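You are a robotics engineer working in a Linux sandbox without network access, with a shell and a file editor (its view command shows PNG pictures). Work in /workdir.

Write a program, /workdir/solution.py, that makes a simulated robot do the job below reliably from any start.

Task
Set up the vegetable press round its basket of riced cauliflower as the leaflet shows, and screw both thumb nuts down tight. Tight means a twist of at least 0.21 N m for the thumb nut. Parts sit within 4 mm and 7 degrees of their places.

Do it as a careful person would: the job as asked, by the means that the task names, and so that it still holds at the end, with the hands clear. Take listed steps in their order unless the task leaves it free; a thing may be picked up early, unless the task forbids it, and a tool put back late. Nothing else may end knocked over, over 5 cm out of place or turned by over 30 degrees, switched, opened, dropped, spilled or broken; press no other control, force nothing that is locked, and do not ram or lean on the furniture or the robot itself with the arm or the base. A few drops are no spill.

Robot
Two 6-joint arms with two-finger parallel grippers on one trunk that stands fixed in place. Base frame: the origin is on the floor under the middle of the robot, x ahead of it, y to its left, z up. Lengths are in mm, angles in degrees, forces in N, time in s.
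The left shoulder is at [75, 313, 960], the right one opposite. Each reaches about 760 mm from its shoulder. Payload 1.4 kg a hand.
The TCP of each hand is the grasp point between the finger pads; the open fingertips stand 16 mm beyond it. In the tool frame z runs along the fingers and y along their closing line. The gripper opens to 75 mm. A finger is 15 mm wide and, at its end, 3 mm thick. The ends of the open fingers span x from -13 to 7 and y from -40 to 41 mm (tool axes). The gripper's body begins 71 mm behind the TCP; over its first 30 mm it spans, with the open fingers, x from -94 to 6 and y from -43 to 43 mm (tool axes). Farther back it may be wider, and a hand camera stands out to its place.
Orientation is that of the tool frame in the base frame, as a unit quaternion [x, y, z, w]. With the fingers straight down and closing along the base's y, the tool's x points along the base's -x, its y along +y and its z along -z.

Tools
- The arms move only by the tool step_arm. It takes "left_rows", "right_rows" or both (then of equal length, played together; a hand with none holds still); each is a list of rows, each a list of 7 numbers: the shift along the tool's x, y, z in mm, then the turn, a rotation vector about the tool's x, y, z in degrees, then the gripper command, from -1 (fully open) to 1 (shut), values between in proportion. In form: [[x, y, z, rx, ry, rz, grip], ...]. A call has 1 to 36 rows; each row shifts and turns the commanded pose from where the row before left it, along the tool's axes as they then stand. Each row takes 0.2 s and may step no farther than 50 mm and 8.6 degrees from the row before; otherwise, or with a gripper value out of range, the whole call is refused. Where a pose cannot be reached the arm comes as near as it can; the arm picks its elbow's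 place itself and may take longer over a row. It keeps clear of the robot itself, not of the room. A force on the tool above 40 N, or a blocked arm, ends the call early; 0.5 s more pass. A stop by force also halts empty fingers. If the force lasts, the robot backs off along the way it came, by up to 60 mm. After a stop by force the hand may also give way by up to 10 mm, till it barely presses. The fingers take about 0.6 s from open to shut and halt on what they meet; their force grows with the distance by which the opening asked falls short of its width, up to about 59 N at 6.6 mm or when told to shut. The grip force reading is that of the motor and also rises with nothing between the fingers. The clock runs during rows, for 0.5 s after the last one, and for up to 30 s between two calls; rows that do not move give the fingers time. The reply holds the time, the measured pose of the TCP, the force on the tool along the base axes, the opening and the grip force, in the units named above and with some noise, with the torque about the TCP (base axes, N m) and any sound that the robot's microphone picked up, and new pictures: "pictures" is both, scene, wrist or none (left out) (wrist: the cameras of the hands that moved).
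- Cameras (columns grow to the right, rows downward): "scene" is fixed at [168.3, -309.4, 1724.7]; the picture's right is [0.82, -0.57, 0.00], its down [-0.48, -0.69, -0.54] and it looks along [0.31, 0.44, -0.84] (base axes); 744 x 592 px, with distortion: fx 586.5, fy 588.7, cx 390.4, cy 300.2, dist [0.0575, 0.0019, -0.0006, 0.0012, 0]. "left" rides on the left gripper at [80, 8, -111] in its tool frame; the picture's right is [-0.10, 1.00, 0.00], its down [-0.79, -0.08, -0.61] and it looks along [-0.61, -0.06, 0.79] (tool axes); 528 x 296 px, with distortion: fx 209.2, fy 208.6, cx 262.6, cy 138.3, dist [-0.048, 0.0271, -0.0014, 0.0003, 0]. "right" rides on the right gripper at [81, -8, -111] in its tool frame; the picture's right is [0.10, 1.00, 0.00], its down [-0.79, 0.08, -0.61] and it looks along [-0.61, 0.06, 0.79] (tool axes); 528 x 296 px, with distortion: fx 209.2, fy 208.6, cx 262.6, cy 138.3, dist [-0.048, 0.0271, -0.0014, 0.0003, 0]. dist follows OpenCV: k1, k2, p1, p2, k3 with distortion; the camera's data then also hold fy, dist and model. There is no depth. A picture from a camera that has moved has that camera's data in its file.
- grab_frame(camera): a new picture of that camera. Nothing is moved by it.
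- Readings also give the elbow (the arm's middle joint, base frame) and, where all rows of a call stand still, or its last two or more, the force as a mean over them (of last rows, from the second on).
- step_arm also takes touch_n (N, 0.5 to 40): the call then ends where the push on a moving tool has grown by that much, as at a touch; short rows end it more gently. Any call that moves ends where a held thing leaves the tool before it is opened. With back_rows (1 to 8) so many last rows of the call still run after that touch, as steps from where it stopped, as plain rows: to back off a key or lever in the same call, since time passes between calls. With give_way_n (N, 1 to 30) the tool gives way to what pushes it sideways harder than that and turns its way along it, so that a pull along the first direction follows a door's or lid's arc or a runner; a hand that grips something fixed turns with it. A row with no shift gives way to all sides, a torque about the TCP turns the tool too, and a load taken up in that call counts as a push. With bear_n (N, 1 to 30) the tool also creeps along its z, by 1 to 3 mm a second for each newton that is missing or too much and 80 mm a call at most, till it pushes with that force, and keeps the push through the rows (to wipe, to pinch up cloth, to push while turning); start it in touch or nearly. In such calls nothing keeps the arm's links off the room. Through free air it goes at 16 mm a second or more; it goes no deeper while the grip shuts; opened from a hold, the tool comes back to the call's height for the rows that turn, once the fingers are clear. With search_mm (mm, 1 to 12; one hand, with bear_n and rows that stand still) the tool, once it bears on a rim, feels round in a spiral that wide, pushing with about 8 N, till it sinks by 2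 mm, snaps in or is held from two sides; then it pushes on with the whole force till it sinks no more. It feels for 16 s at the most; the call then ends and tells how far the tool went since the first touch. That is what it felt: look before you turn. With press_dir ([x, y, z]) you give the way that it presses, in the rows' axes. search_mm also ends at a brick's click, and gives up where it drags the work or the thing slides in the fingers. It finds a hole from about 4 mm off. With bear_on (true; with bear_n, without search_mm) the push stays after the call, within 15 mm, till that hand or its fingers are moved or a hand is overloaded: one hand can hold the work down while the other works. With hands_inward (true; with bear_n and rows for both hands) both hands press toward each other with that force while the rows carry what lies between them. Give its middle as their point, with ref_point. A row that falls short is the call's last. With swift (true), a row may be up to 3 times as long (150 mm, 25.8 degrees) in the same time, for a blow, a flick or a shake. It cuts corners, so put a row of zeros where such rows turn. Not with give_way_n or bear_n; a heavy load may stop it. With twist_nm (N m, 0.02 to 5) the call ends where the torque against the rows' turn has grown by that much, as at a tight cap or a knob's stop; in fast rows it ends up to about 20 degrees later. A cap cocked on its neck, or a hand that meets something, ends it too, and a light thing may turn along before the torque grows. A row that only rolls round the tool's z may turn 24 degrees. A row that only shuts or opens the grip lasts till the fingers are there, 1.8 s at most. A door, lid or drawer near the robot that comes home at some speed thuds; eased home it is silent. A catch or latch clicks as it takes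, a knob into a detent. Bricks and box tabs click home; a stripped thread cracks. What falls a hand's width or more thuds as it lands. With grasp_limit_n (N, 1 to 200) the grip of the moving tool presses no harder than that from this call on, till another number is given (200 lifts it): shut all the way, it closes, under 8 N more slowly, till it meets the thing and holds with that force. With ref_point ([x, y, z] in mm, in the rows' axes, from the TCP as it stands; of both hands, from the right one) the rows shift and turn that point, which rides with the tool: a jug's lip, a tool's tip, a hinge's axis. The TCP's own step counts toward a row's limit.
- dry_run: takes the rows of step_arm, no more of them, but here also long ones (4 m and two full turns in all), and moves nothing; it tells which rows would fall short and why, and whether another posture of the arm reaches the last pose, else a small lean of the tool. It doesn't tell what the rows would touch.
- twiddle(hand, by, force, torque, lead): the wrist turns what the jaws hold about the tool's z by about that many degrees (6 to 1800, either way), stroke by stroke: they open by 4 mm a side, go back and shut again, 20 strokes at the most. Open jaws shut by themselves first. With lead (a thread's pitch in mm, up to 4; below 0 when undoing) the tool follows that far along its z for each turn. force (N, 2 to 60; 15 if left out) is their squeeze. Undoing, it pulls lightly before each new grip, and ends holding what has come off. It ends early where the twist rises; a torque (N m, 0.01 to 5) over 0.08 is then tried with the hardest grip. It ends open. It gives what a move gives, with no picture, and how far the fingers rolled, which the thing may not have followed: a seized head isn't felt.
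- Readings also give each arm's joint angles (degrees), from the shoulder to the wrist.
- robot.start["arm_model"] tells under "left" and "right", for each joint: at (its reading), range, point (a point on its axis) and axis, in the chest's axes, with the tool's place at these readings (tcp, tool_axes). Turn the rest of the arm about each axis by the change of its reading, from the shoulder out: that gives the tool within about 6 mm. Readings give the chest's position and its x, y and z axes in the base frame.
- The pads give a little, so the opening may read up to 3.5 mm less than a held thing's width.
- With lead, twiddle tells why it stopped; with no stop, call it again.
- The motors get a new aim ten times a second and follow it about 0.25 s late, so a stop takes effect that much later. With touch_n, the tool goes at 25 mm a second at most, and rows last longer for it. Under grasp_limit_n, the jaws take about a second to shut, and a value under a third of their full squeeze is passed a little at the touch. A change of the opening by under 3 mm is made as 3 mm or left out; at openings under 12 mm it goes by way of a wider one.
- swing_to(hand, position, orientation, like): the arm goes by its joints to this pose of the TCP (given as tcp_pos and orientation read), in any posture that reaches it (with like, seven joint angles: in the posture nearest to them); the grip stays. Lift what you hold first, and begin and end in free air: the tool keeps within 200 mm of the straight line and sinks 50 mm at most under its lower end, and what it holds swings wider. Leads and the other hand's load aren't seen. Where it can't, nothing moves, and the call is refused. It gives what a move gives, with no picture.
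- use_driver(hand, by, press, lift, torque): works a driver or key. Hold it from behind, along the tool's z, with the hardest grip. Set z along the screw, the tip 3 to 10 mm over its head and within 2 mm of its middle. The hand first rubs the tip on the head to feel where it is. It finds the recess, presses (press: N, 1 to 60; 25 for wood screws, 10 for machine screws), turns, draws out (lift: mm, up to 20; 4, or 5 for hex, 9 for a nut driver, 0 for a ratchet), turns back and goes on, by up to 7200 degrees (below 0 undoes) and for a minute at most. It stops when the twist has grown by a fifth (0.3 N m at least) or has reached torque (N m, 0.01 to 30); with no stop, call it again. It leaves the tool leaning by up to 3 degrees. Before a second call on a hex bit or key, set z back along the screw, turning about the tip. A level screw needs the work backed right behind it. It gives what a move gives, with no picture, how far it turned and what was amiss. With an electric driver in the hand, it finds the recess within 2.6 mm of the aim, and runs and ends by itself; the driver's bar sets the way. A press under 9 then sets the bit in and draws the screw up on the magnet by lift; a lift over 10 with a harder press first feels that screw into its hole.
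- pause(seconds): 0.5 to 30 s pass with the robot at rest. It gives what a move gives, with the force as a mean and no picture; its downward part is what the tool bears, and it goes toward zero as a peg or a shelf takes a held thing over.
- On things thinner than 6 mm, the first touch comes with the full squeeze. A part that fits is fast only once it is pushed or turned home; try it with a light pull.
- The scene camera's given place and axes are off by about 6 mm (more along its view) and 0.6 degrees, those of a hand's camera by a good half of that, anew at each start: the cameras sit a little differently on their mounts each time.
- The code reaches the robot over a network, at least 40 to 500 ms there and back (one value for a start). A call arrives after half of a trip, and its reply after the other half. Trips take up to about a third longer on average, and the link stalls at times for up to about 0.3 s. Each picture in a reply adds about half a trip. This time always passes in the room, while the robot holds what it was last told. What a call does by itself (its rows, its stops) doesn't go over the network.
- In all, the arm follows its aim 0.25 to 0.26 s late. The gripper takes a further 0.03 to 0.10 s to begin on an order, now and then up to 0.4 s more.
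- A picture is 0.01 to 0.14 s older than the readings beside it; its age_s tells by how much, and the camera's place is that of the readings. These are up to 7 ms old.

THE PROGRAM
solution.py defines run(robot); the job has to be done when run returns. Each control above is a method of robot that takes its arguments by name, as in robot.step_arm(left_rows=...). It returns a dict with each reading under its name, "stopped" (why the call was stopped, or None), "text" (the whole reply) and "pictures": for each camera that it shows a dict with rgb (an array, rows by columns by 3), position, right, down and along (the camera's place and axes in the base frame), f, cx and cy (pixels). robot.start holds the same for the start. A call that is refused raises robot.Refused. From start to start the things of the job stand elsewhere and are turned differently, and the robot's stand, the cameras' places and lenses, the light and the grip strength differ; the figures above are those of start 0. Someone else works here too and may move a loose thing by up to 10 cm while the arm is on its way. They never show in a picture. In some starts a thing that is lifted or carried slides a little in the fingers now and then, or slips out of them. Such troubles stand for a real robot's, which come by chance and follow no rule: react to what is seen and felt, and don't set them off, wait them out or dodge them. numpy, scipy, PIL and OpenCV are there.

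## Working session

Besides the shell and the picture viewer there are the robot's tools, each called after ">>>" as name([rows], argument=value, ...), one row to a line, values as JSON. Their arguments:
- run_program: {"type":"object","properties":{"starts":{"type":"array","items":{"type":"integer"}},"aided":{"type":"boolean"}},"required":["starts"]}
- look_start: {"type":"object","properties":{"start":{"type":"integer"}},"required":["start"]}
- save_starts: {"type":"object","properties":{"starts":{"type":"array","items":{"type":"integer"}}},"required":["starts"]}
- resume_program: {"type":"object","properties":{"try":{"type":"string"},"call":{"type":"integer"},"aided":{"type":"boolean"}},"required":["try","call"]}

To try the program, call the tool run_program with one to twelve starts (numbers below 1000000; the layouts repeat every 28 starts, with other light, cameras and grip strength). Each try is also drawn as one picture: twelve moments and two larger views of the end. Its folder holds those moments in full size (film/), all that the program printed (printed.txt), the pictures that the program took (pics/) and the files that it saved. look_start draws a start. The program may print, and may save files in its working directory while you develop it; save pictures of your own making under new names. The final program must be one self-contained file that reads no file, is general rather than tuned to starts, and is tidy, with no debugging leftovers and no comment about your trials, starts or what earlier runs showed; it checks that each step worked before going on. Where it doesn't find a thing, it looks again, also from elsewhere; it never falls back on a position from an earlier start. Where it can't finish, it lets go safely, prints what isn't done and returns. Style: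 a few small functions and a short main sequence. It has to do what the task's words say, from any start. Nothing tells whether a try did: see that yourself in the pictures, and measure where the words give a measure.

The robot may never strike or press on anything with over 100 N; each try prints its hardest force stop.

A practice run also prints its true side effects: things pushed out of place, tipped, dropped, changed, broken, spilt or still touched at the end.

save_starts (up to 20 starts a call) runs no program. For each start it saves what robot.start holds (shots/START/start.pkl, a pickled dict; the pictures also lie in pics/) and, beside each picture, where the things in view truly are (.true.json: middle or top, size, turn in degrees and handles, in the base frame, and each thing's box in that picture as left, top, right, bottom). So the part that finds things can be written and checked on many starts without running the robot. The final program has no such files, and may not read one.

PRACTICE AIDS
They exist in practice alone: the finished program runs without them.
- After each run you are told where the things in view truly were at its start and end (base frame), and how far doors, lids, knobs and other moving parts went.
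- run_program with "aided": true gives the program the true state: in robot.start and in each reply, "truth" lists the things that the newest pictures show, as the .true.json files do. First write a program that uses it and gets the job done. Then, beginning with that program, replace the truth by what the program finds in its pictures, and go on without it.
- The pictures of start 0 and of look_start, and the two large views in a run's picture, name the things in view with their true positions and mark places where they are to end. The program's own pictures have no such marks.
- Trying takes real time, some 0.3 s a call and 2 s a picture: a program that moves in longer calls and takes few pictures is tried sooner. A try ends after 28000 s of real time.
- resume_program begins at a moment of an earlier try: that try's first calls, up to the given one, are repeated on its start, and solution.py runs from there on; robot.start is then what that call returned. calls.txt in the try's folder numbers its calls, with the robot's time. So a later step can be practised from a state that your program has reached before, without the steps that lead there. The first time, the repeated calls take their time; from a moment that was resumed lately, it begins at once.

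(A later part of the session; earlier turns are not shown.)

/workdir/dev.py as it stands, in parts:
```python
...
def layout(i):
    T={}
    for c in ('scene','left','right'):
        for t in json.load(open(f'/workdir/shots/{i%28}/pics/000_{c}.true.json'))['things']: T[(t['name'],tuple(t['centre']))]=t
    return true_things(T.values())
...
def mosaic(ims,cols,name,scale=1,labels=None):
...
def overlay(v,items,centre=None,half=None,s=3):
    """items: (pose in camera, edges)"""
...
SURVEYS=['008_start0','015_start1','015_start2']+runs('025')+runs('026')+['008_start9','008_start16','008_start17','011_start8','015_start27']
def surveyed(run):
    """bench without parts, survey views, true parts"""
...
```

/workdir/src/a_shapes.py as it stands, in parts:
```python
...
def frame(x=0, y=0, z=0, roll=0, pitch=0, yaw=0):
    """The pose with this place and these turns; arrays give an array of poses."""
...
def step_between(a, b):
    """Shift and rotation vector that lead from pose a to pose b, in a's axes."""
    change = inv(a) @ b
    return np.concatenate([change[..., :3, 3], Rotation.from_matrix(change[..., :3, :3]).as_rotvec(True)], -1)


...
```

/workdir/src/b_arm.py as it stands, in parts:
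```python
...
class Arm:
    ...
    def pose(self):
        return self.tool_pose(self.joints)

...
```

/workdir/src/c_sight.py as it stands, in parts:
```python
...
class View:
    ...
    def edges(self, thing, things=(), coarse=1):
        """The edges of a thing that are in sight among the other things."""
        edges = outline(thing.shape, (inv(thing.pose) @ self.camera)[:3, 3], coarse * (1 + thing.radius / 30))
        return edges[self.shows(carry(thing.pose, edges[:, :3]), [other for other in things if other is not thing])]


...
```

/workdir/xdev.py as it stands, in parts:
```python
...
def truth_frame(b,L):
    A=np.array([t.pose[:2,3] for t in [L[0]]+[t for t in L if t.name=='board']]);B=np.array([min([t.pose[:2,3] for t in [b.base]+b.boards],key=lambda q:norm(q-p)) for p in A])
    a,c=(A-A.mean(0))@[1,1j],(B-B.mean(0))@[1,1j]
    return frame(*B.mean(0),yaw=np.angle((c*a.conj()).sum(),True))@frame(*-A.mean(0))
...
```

View /workdir/v/a.png

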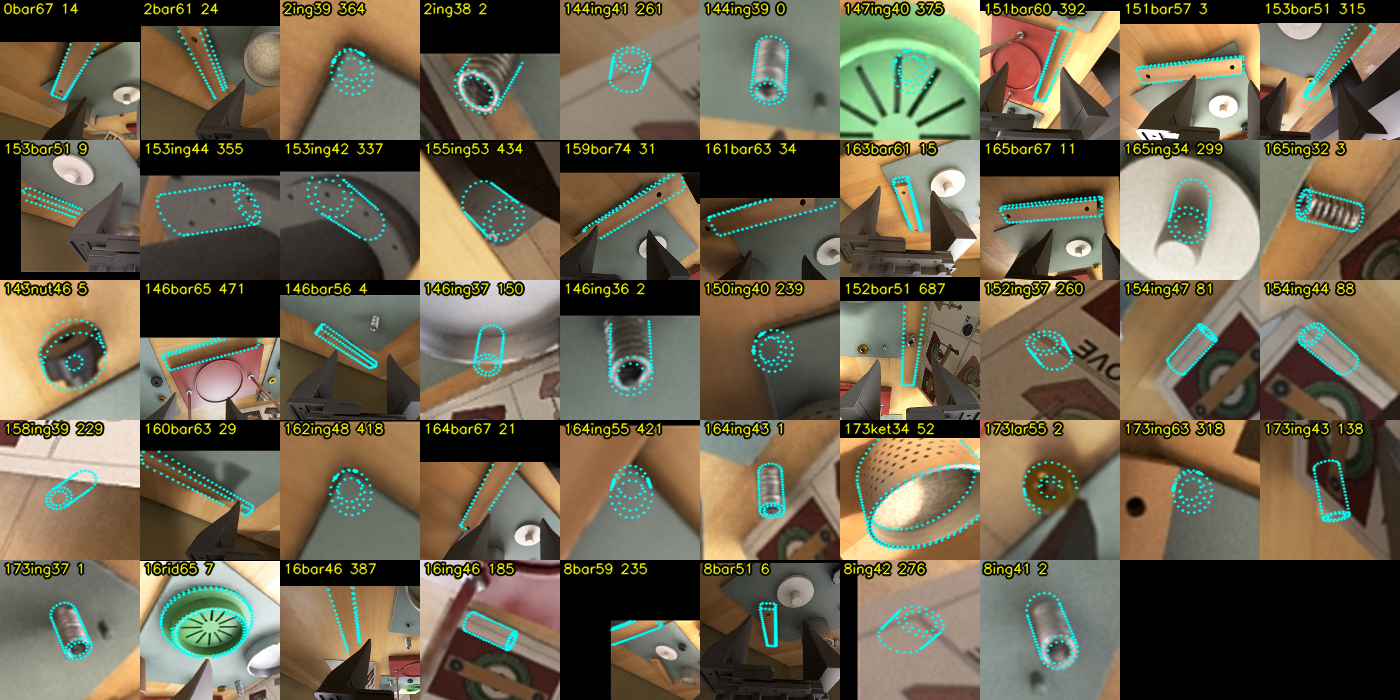

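```bash
cd /workdir && cat > d5.py <<'E'
from dev import *
ims=[]
for run in SURVEYS[3:22]:
    b,V,T=surveyed(run);L=layout(int(run[9:]));M=truth_frame(b,L);t=b.furniture[1];u=[x for x in L if x.name=='leaflet']
    print(run[9:],step_between(b.boards[0].pose,t.pose@frame(pitch=-31))[[0,1,5]].round(),u and step_between(M@u[0].pose@frame(pitch=-31),t.pose@frame(pitch=-31))[[0,1,5]].round(),end=' | ')
    if run[9:] in('154','165','152','158'):
        v=V[16];ims.append(overlay(v,[(inv(v.camera)@t.pose,v.edges(t,coarse=8))],s=1.4 and 1)[::-1,::-1]);v=V[23];ims.append(overlay(v,[(inv(v.camera)@t.pose,v.edges(t,coarse=8))],s=1)[::-1,::-1])
mosaic(ims,2,'a',1.3)
E
python3 d5.py
```

```text
143 [189.   5.   3.] [] | 144 [195.  -6.  -2.] [] | 146 [185. -13.   1.] [] | 147 [208.   1.   1.] [-4.  1.  1.] | 150 [197. -67.  -1.] [] | 151 [196. -28.  -0.] [-3. -3. -0.] | 152 [200. -42.   2.] [-6. -2.  0.] | 153 [201.  24.   1.] [ 2. -0. -1.] | 154 [217.  28.  -0.] [] | 155 [211. -40.  -0.] [] | 158 [207.  19.  -0.] [] | 159 [197. -58.  -2.] [] | 160 [178.  36.   1.] [ 0.  2. -0.] | 161 [212. -20.  -9.] [] | 162 [209. -62.  -2.] [-3.  2. -1.] | 163 [199. -67.  -4.] [] | 164 [201. -28.  -0.] [] | 165 [207. -22.  -2.] [] | 173 [183.  48.  -0.] [-0. -3.  0.] | 
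```

View /workdir/v/a.png

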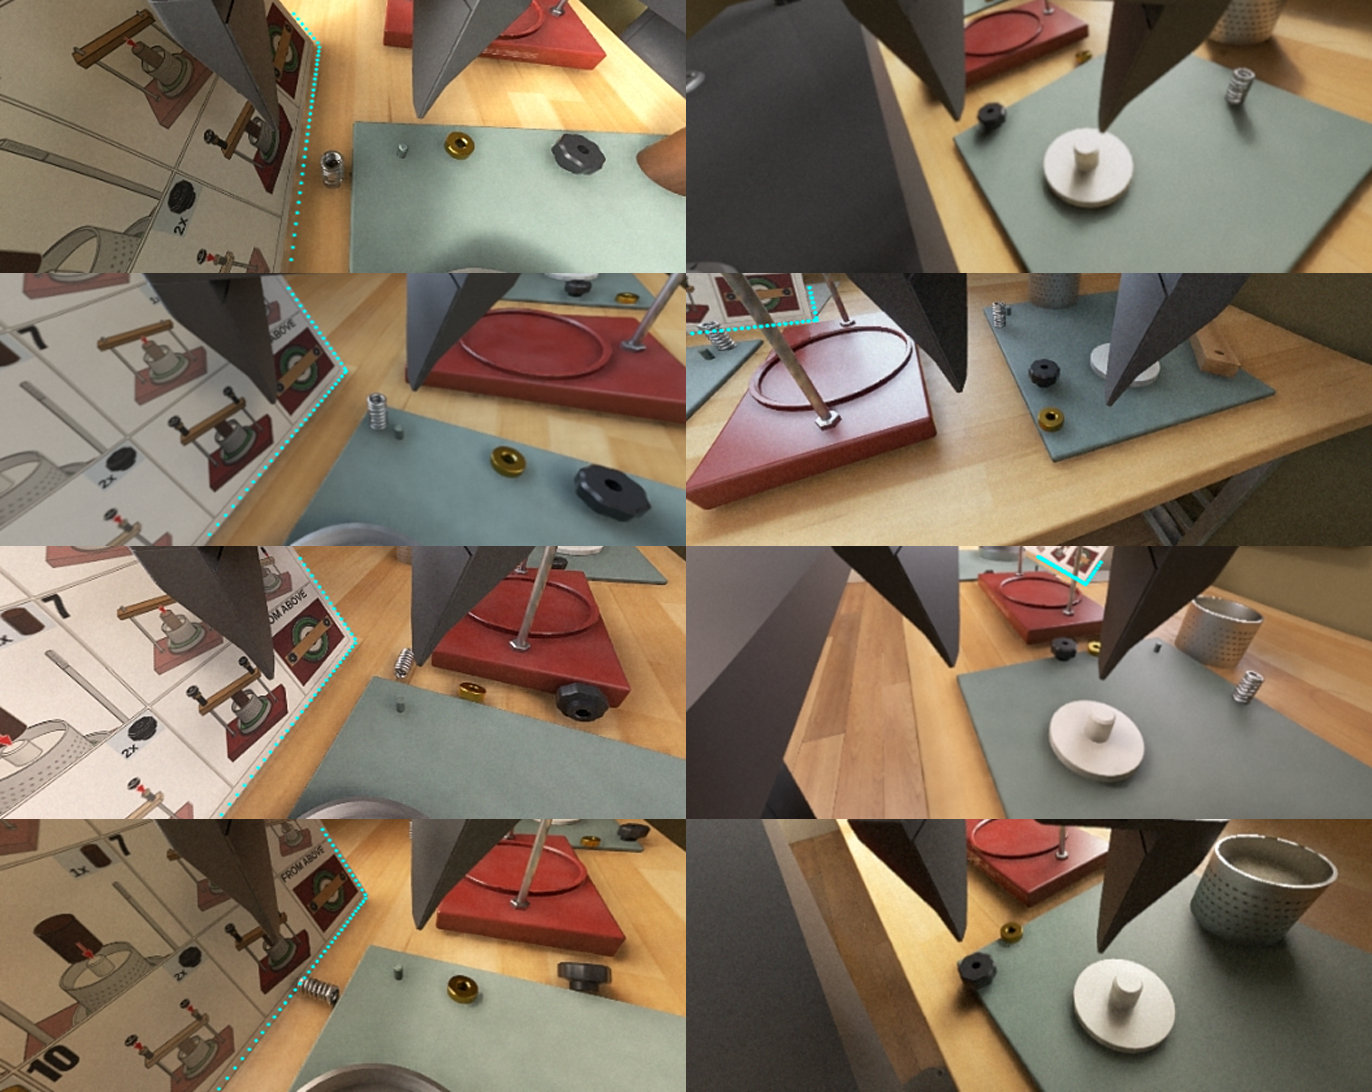

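```bash
cd /workdir && ls && wc -l src/*.py && cat src/a_shapes.py
```

```text
c1.py
c2.py
c3.py
c4.py
c5.py
cam.py
d1.py
d2.py
d3.py
d4.py
d5.py
dev.py
ed.py
fit0.py
g4.py
g5.py
g6.py
geo.py
geo2.py
geo3.py
j1.py
j2.py
k1.py
k2.py
kin.py
lg.py
mk.sh
p1.py
pics
rec.py
runs
shots
shots.py
solution.py
src
start0
t1.py
t2.py
t3.py
t4.py
tab.py
v
x1.py
x10.py
x11.py
x12.py
x2.py
x3.py
x4.py
x5.py
x6.py
x7.py
x8.py
x9.py
x_common.py
xdev.py
  139 src/a_shapes.py
  234 src/b_arm.py
  308 src/c_sight.py
   72 src/c_spot.py
  114 src/d_bench.py
   55 src/e_handling.py
  922 total
"""Sets up the vegetable press as its leaflet shows and screws both thumb nuts down tight.

Lengths are in mm, angles in degrees; a pose is a 4 x 4 matrix in the base frame.
"""
from collections import namedtuple
from functools import cache

import cv2
import numpy as np
from numpy.linalg import inv, norm
from scipy.spatial.distance import cdist
from scipy.spatial.transform import Rotation


class Failed(Exception):
    """A step did not work."""


# ---------------------------------------------------------------- poses

def frame(x=0, y=0, z=0, roll=0, pitch=0, yaw=0):
    """The pose with this place and these turns; arrays give an array of poses."""
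    x, y, z, *turns = np.broadcast_arrays(x, y, z, roll, pitch, yaw)
    (a, b, c), (d, e, f) = np.cos(np.radians(turns)), np.sin(np.radians(turns))
    cells = [c * b, c * e * d - f * a, c * e * a + f * d, x,
             f * b, f * e * d + c * a, f * e * a - c * d, y,
             -e, b * d, b * a, z, 0 * a, 0 * a, 0 * a, 0 * a + 1]
    return np.stack(cells, -1).reshape(x.shape + (4, 4))


def rigid(rotation, place):
    pose = np.zeros(np.shape(place)[:-1] + (4, 4))
    pose[..., :3, :3], pose[..., :3, 3], pose[..., 3, 3] = rotation, place, 1
    return pose


def carry(pose, points):
    """Points given in the pose's frame, in the frame around it."""
    return points @ np.swapaxes(pose[..., :3, :3], -1, -2) + pose[..., None, :3, 3]


def step_between(a, b):
    """Shift and rotation vector that lead from pose a to pose b, in a's axes."""
    change = inv(a) @ b
    return np.concatenate([change[..., :3, 3], Rotation.from_matrix(change[..., :3, :3]).as_rotvec(True)], -1)


def stepped(pose, step):
    return pose @ rigid(Rotation.from_rotvec(step[..., 3:], True).as_matrix(), step[..., :3])


def line(a, b, shift, turn):
    """Poses from a to b, no more than that shift and turn apart."""
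    step = step_between(a, b)
    count = int(max(norm(step[:3]) / shift, norm(step[3:]) / turn)) + 1
    return stepped(a, np.linspace(0, 1, count + 1)[:, None] * step)


def combos(*ranges):
    return [grid.ravel() for grid in np.meshgrid(*ranges, indexing='ij')]


def heading(vector):
    return np.degrees(np.arctan2(vector[..., 1], vector[..., 0]))


def lean(pose):
    return np.degrees(np.arccos(np.clip(pose[..., 2, 2], -1, 1)))


# ---------------------------------------------------------------- things

TABLE, ROD_TOP, ROD_X = 740, 235, 95
ROUNDING = 1.4  # the rounded top edges of the base and the boards show this much below their tops
Tube = namedtuple('Tube', 'radius low high bore x', defaults=(0, 0))
Box = namedtuple('Box', 'half_x half_y low high')
SHAPES = {
    'base': [Box(123.3, 78.9, 5.3, 28.9), Tube(73.3, 28.9, 34.6, 71.2)] + [Tube(3.8, 35, ROD_TOP - 1, 0, x) for x in (ROD_X, -ROD_X)],
    'drip pan': [Tube(68, 0, 24, 64.5), Tube(64.5, 0, 4)],
    'drain grid': [Tube(50.2, 0, 24, 46), Tube(62.5, 3.3, 7)],
    'basket': [Tube(45, 0, 74, 42), Tube(42, 0, 49)],
    'press plate': [Tube(39.7, 3, 10.5), Tube(10.8, 10.5, 34)],
    'pusher block': [Tube(21, 0, 60)],
    'cross bar': [Box(116, 18, 0, 18)],
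    'spring': [Tube(8.5, 0, 36, 5.7)],
    'collar': [Tube(11, 0, 9, 4.7)],
    'thumb nut': [Tube(8, 0, 9.5, 4), Tube(15.5, 9.5, 21, 4)],
    'board': [Box(157.2, 134.9, 1.6, 6.6)],
    'leaflet': [Box(.5, 210, 0, 309)],
    'stand': [Box(174, 415, 800, 882), Box(105, 350, 882, 960)],
    'unseen parts': [Box(500, 900, 0, 85)],
    'wall': [Box(900, 100, 0, 2000)],
}


class Thing:
    """A known shape whose pose has its origin in the middle of its foot."""

    def __init__(self, name, pose):
        self.name, self.pose, self.shape = name, pose, SHAPES[name]
        self.height, self.radius = max(solid.high for solid in self.shape), max(solid[0] for solid in self.shape)
        self.size = norm([self.radius, self.height / 2, getattr(self.shape[0], 'half_y', 0)])

    @property
    def middle(self):
        return self.pose[:3, 3] + self.pose[:3, 2] * self.height / 2

    def distance(self, points):
        x, y, z = np.moveaxis((points - self.pose[:3, 3]) @ self.pose[:3, :3], -1, 0)
        least = np.inf
        for solid in self.shape:
            if isinstance(solid, Box):
                aside = corner(abs(x) - solid.half_x, abs(y) - solid.half_y)
            else:
                out = np.hypot(x - solid.x, y)
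                aside = np.maximum(out - solid.radius, solid.bore - out) if solid.bore else out - solid.radius
            least = np.minimum(least, corner(aside, np.maximum(solid.low - z, z - solid.high)))
        return least

    def skin(self):
        """Points on the top and the bottom of each solid, in the thing's own frame."""
        points = []
        for solid in self.shape:
            if isinstance(solid, Box):
                x, y = combos(np.linspace(-solid.half_x, solid.half_x, 20), [-solid.half_y, 0, solid.half_y])
            else:
                out, around = combos(np.arange(solid.radius, solid.bore, -22), np.linspace(0, 2 * np.pi, 4 + int(solid.radius / 3), False))
                x, y = solid.x + out * np.cos(around), out * np.sin(around)
            points += [np.c_[x, y, 0 * x + z] for z in (solid.low, solid.high)]
        return np.vstack(points)

    def nudged(self, values):
        """The pose after a shift and a turn about the thing's middle, in its own axes."""
        return stepped(self.pose @ frame(z=self.height / 2), values) @ frame(z=-self.height / 2)


def corner(a, b):
    """Signed distance to a corner from the signed distances to its two faces."""
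    return np.hypot(np.maximum(a, 0), np.maximum(b, 0)) + np.minimum(np.maximum(a, b), 0)
```

```bash
cd /workdir && cat src/b_arm.py
```

```text
# ---------------------------------------------------------------- the arms

UPPER, FORE, BEND, WRIST, HAND, ASIDE = 264, 252.3, 13.75, 73.8, 166.2, 43.9
LIMITS = np.array([[-148, 173], [-88, 118], [32, 165], [-88, 88], [2, 178], [-118, 118]])
LINK_WEIGHTS = [(11.8, 0, 132), (8.8, 0, 126), (7.8, 0, 50), (7.8, -35, -95)]  # N, at this x and z
SOFTNESS, SLACK = np.array([0, .06, .02, .5, .9, 0]), np.array([.11, .3, .04, .04, .1, 0])  # per N m; either way
FRICTION = np.array([.17, .5, .5, .33, .3, .35])  # how far each joint trails its command
STIFFNESS = np.array([1.4, 1.4, 1.4, .22, .2, .2])  # N m for each degree that a joint is kept from its command
OPEN = 75
# Sections of a finger in tool axes: z, thickness, x of its back edge. Its front edge is straight.
BLADE = np.array([[15.8, 2.4, -4.7], [8, 3.9, -12.2], [0, 5.3, -18.7], [-10, 7, -25], [-20, 11, -31.5],
                  [-30, 15.2, -38], [-40, 19.4, -46], [-56, 24, -93]])
FRONT = 6.6
PAD = frame(1, 0, 12)
# Balls (x, y, z, radius) that cover the upper arm, the forearm, the wrist and the hand.
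LINK_BALLS = [
    [[0, 0, z, 55] for z in (130, 200, 264)],
    [[0, 0, z, 50] for z in (70, 130, 190, 252)],
    [[0, 0, 74, 45], [-40, 0, 74, 42], [-72, 0, 74, 42]],
    [[x, y, -84, 22] for x in (-80, -56, -32, -8) for y in (-30, 0, 30)] + [[-44, 0, z, 38] for z in (-115, -145)]
    + [[x, 0, -120, 13] for x in (0, 15, 30, 45, 60, 72)] + [[91, y, -124, 23] for y in (-6, 6)],
]


def links(side, joints):
    """Poses of the upper arm, the forearm, the wrist and the tool."""
    swing, shoulder, elbow, bend, tip, roll = np.moveaxis(joints, -1, 0)
    upper = frame(60, side * 300, 960, yaw=-side * swing) @ frame(20, pitch=shoulder)
    fore = upper @ frame(z=UPPER, pitch=elbow - BEND)
    wrist = fore @ frame(z=FORE, pitch=bend + BEND)
    hand = wrist @ frame(z=WRIST, roll=side * (90 - tip)) @ frame(yaw=-side * roll)
    return upper, fore, wrist, hand @ frame(ASIDE, 0, HAND)


def solve_joints(side, tool):
    """Joint angles for a tool pose."""
    wrist = (tool @ [-ASIDE, 0, -HAND, 1])[..., :3] - [60, side * 300, 960]
    axes = frame(yaw=-heading(wrist)) @ tool
    pitch = np.arctan2(axes[..., 0, 2], axes[..., 2, 2]) % (2 * np.pi)
    out = np.hypot(wrist[..., 0], wrist[..., 1]) - 20 - WRIST * np.sin(pitch)
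    up = wrist[..., 2] - WRIST * np.cos(pitch)
    elbow = np.arccos(np.clip((out ** 2 + up ** 2 - UPPER ** 2 - FORE ** 2) / (2 * UPPER * FORE), -1, 1))
    shoulder = np.arctan2(out, up) - np.arctan2(FORE * np.sin(elbow), UPPER + FORE * np.cos(elbow))
    angles = [-side * np.radians(heading(wrist)), shoulder, elbow, pitch - shoulder - elbow,
              side * np.arcsin(np.clip(axes[..., 1, 2], -1, 1)), -side * np.arctan2(axes[..., 1, 0], axes[..., 1, 1])]
    return np.degrees(np.stack(angles, -1)) + [0, 0, BEND, -BEND, 90, 0]


def finger_balls(width):
    balls = []
    for z, thickness, back in BLADE:
        radius = thickness / 2
        for x in np.linspace(FRONT - radius, back + radius, int((FRONT - back) / (4 + radius)) + 1):
            balls += [[x, side * (width / 2 + radius), min(z, BLADE[0, 0] - radius), radius * 1.15] for side in (1, -1)]
    return np.array(balls)


def camera_pose(picture):
    return rigid(Rotation.from_matrix(np.c_[picture['right'], picture['down'], picture['along']]).as_matrix(), picture['position'])


def torques(side, joints, weights):
    """The torque that weights on the links put on each joint."""
    frames = links(side, joints[..., None, :] + np.eye(7, 6))
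    energy = sum(weight * (pose @ [x, 0, z, 1])[..., 2] for pose, (weight, x, z) in zip(frames[-len(weights):], weights))
    return np.degrees(energy[..., 6:] - energy[..., :6]) / 1000


def sag(side, joints, push):
    """How far each joint stands beyond its reading while the tool pushes down with that force."""
    torque = torques(side, joints, LINK_WEIGHTS) - torques(side, joints, [(push, 0, 12)])
    return torque * SOFTNESS + np.tanh(torque * 20) * SLACK


class Arm:
    """One arm: where its tool truly is, where it can go, and how it gets there."""

    def __init__(self, robot, name):
        self.robot, self.name, self.side = robot, name, 1 if name == 'left' else -1
        self.reply, self.opening, self.root = robot.start, OPEN, frame(60, self.side * 300, 960)
        self.read_mount = inv(self.read_pose) @ camera_pose(robot.start['pictures'][name])
        self.errors = np.zeros(18)  # of the joints' zeros, the root's pose and the camera's mount
        self.lag, self.aim, self.push = np.zeros(6), self.motors, 0
        self.load = self.hold = self.other = None

    def reading(self, key):
        return np.array(self.reply[f'{self.name}_{key}'])

    @property
    def read_pose(self):
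        return rigid(Rotation.from_quat(self.reading('orientation')).as_matrix(), self.reading('tcp_pos'))

    @property
    def width(self):
        return float(self.reading('width'))

    @property
    def motors(self):
        return solve_joints(self.side, self.read_pose)

    @property
    def joints(self):
        return self.motors + sag(self.side, self.motors, self.push) + self.lag

    @property
    def pose(self):
        return self.tool_pose(self.joints)

    @property
    def mount(self):
        return stepped(self.read_mount, self.errors[..., 12:])

    @property
    def root_error(self):
        return stepped(self.root, self.errors[..., 6:12]) @ inv(self.root)

    def tool_pose(self, joints):
        return self.root_error @ links(self.side, joints + self.errors[..., :6])[-1]

    def read_joints(self, poses):
        return solve_joints(self.side, inv(self.root_error) @ poses) - self.errors[:6]

    def spare(self, poses):
        """Degrees left to the nearest joint limit; below 0 the pose is out of reach."""
        joints = self.read_joints(poses)
        return np.minimum(joints - LIMITS[:, 0], LIMITS[:, 1] - joints).min(-1)

    def balls(self, poses, width):
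        """Middles and radii of the balls that cover the arm at these tool poses."""
        frames = links(self.side, solve_joints(self.side, poses))[:3] + (poses, poses)
        groups = [np.array(group) for group in LINK_BALLS] + [finger_balls(width)]
        middles = [carry(pose, group[:, :3]) for pose, group in zip(frames, groups)]
        return np.concatenate(middles, -2), np.vstack(groups)[:, 3]

    def distance(self, points):
        middles, radii = self.balls(self.pose, self.width)
        return (cdist(points.reshape(-1, 3), middles) - radii).min(1).reshape(points.shape[:-1]) - 15

    def gaps(self, poses, obstacles, width, load=None):
        """At each pose, the room left to the joints, round the arm, and round the fingers with the points of their load."""
        gaps = np.repeat(6 * self.spare(poses)[..., None], 3, -1)
        within = gaps[..., 0] > -6
        if within.any():
            middles, radii = self.balls(poses[within], width)
            if load is not None:
                middles = np.concatenate([middles, carry(poses[within], load)], 1)
                radii = np.r_[radii, np.zeros(len(load))]
            room = np.min([middles[..., 2] - TABLE] + [obstacle.distance(middles) for obstacle in obstacles], 0) - radii
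            gaps[within, 1:] = np.minimum.reduceat(room, [0, sum(map(len, LINK_BALLS))], 1)
        return gaps

    def route(self, goal, obstacles, count=500):
        """Poses to pass through on a free way to the goal; what is held stays as upright as it is."""
        ends, rng = np.array([self.pose, goal]), np.random.default_rng(0)
        load = carry(self.hold, self.load.skin()) if self.load else None
        end_gaps = self.gaps(ends, obstacles, self.width, load)

        def advance(a, b):
            """A free pose on the line from a to b, and whether it is b."""
            poses = line(a, b, 10, 3)
            from_ends = cdist(poses[:, :3, 3], ends[:, :3, 3])[..., None]
            wanted = np.minimum(end_gaps - 2 + from_ends / 6, 16).min(1).clip(-5, None)
            free = (self.gaps(poses, obstacles, self.width, load) >= wanted).all(1)
            return poses[-1 if free.all() else int(.7 * free.argmin())], free.all()

        # Two trees of ways grow from both ends towards ever wider detours until they meet.
        scale = np.linspace(0, 1, count) ** .3
        detours = stepped(ends[0], rng.uniform(-.5, 1.5, (count, 1)).clip(0, 1) * step_between(*ends))
        detours = detours if self.load else detours @ frame(pitch=scale * rng.normal(0, 30, count))
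        detours[:, :3, :3] = (frame(yaw=scale * rng.normal(0, 35, count)) @ detours)[:, :3, :3]
        detours[:, :3, 3] += scale[:, None] * rng.normal([-50, 0, 150], [130, 130, 130], (count, 3))
        trees = [[[end]] for end in ends]
        for detour in detours[self.spare(detours) > 0]:
            met = True
            for tree in trees:
                way = tree[norm(step_between(np.array([way[-1] for way in tree]), detour) * [1, 1, 1, 3, 3, 3], axis=1).argmin()]
                stop, arrived = advance(way[-1], detour)
                tree.append(way + [stop])
                met &= arrived
            if met:
                way, stops = trees[0][-1] + trees[1][-1][-2::-1], []
                while len(way) > 1:
                    way = way[next((k for k in range(len(way) - 1, 1, -1) if advance(way[0], way[k])[1]), 1):]
                    stops.append(way[0])
                return stops
        raise Failed(f'no free way for the {self.name} arm')

    def play(self, steps, **options):
        """Runs rows of shifts and turns at the present opening; returns why they stopped early, if they did."""
        rows = [[*map(float, step), 1 - 2 * float(self.opening) / OPEN] for step in steps]
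        for first in range(0, len(rows), 36):
            before = self.joints[0]
            self.reply = self.robot.step_arm(**{f'{self.name}_rows': rows[first:first + 36]}, **options)
            self.lag[0] = np.clip(self.lag[0] + before - self.joints[0], -SLACK[0], SLACK[0])
            if self.reply['stopped']:
                return self.reply['stopped']

    def follow(self, stops, pace=40, push=None, **options):
        """Moves in straight lines through the stops, in free air or else pushing down with the given force."""
        poses, self.push = [self.pose], push or 0
        for stop in stops:
            poses += list(line(poses[-1], stop, pace, 7)[1:])
        joints, lead, aims = self.read_joints(np.array(poses)), 0, [links(self.side, self.aim)[-1]]
        commands = joints - sag(self.side, joints, self.push) - self.lag + torques(self.side, joints, [(self.push, 0, 12)]) / STIFFNESS
        for change, command in zip(np.diff(joints, axis=0), commands[1:]):
            lead = np.clip(lead + 2 * change, -FRICTION, FRICTION)
            aims += list(line(aims[-1], links(self.side, command + lead)[-1], 49, 8.5)[1:])
        stopped = self.play(step_between(np.array(aims[:-1]), np.array(aims[1:])), **options)
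        self.aim = self.motors if stopped else command + lead
        if push is None:
            self.aim = self.aim.clip(self.motors - FRICTION, self.motors + FRICTION)
        return stopped

    def settle(self, goal, within=1.2):
        """Repeats a move until the tool is that near to the goal."""
        for _ in range(8):
            miss = step_between(self.pose, goal)
            if norm(miss[:3]) < within and norm(miss[3:]) < within:
                break
            self.follow([goal])

    def travel(self, goal, obstacles):
        if self.follow(self.route(goal, obstacles)):
            raise Failed(f'the {self.name} arm met something')

    def set_opening(self, opening, **options):
        self.opening = opening
        self.play(np.zeros((1, 6)), **options)

    def look(self):
        self.play(np.zeros((1, 6)), pictures='wrist')
        return View(self, self.reply['pictures'][self.name])
```

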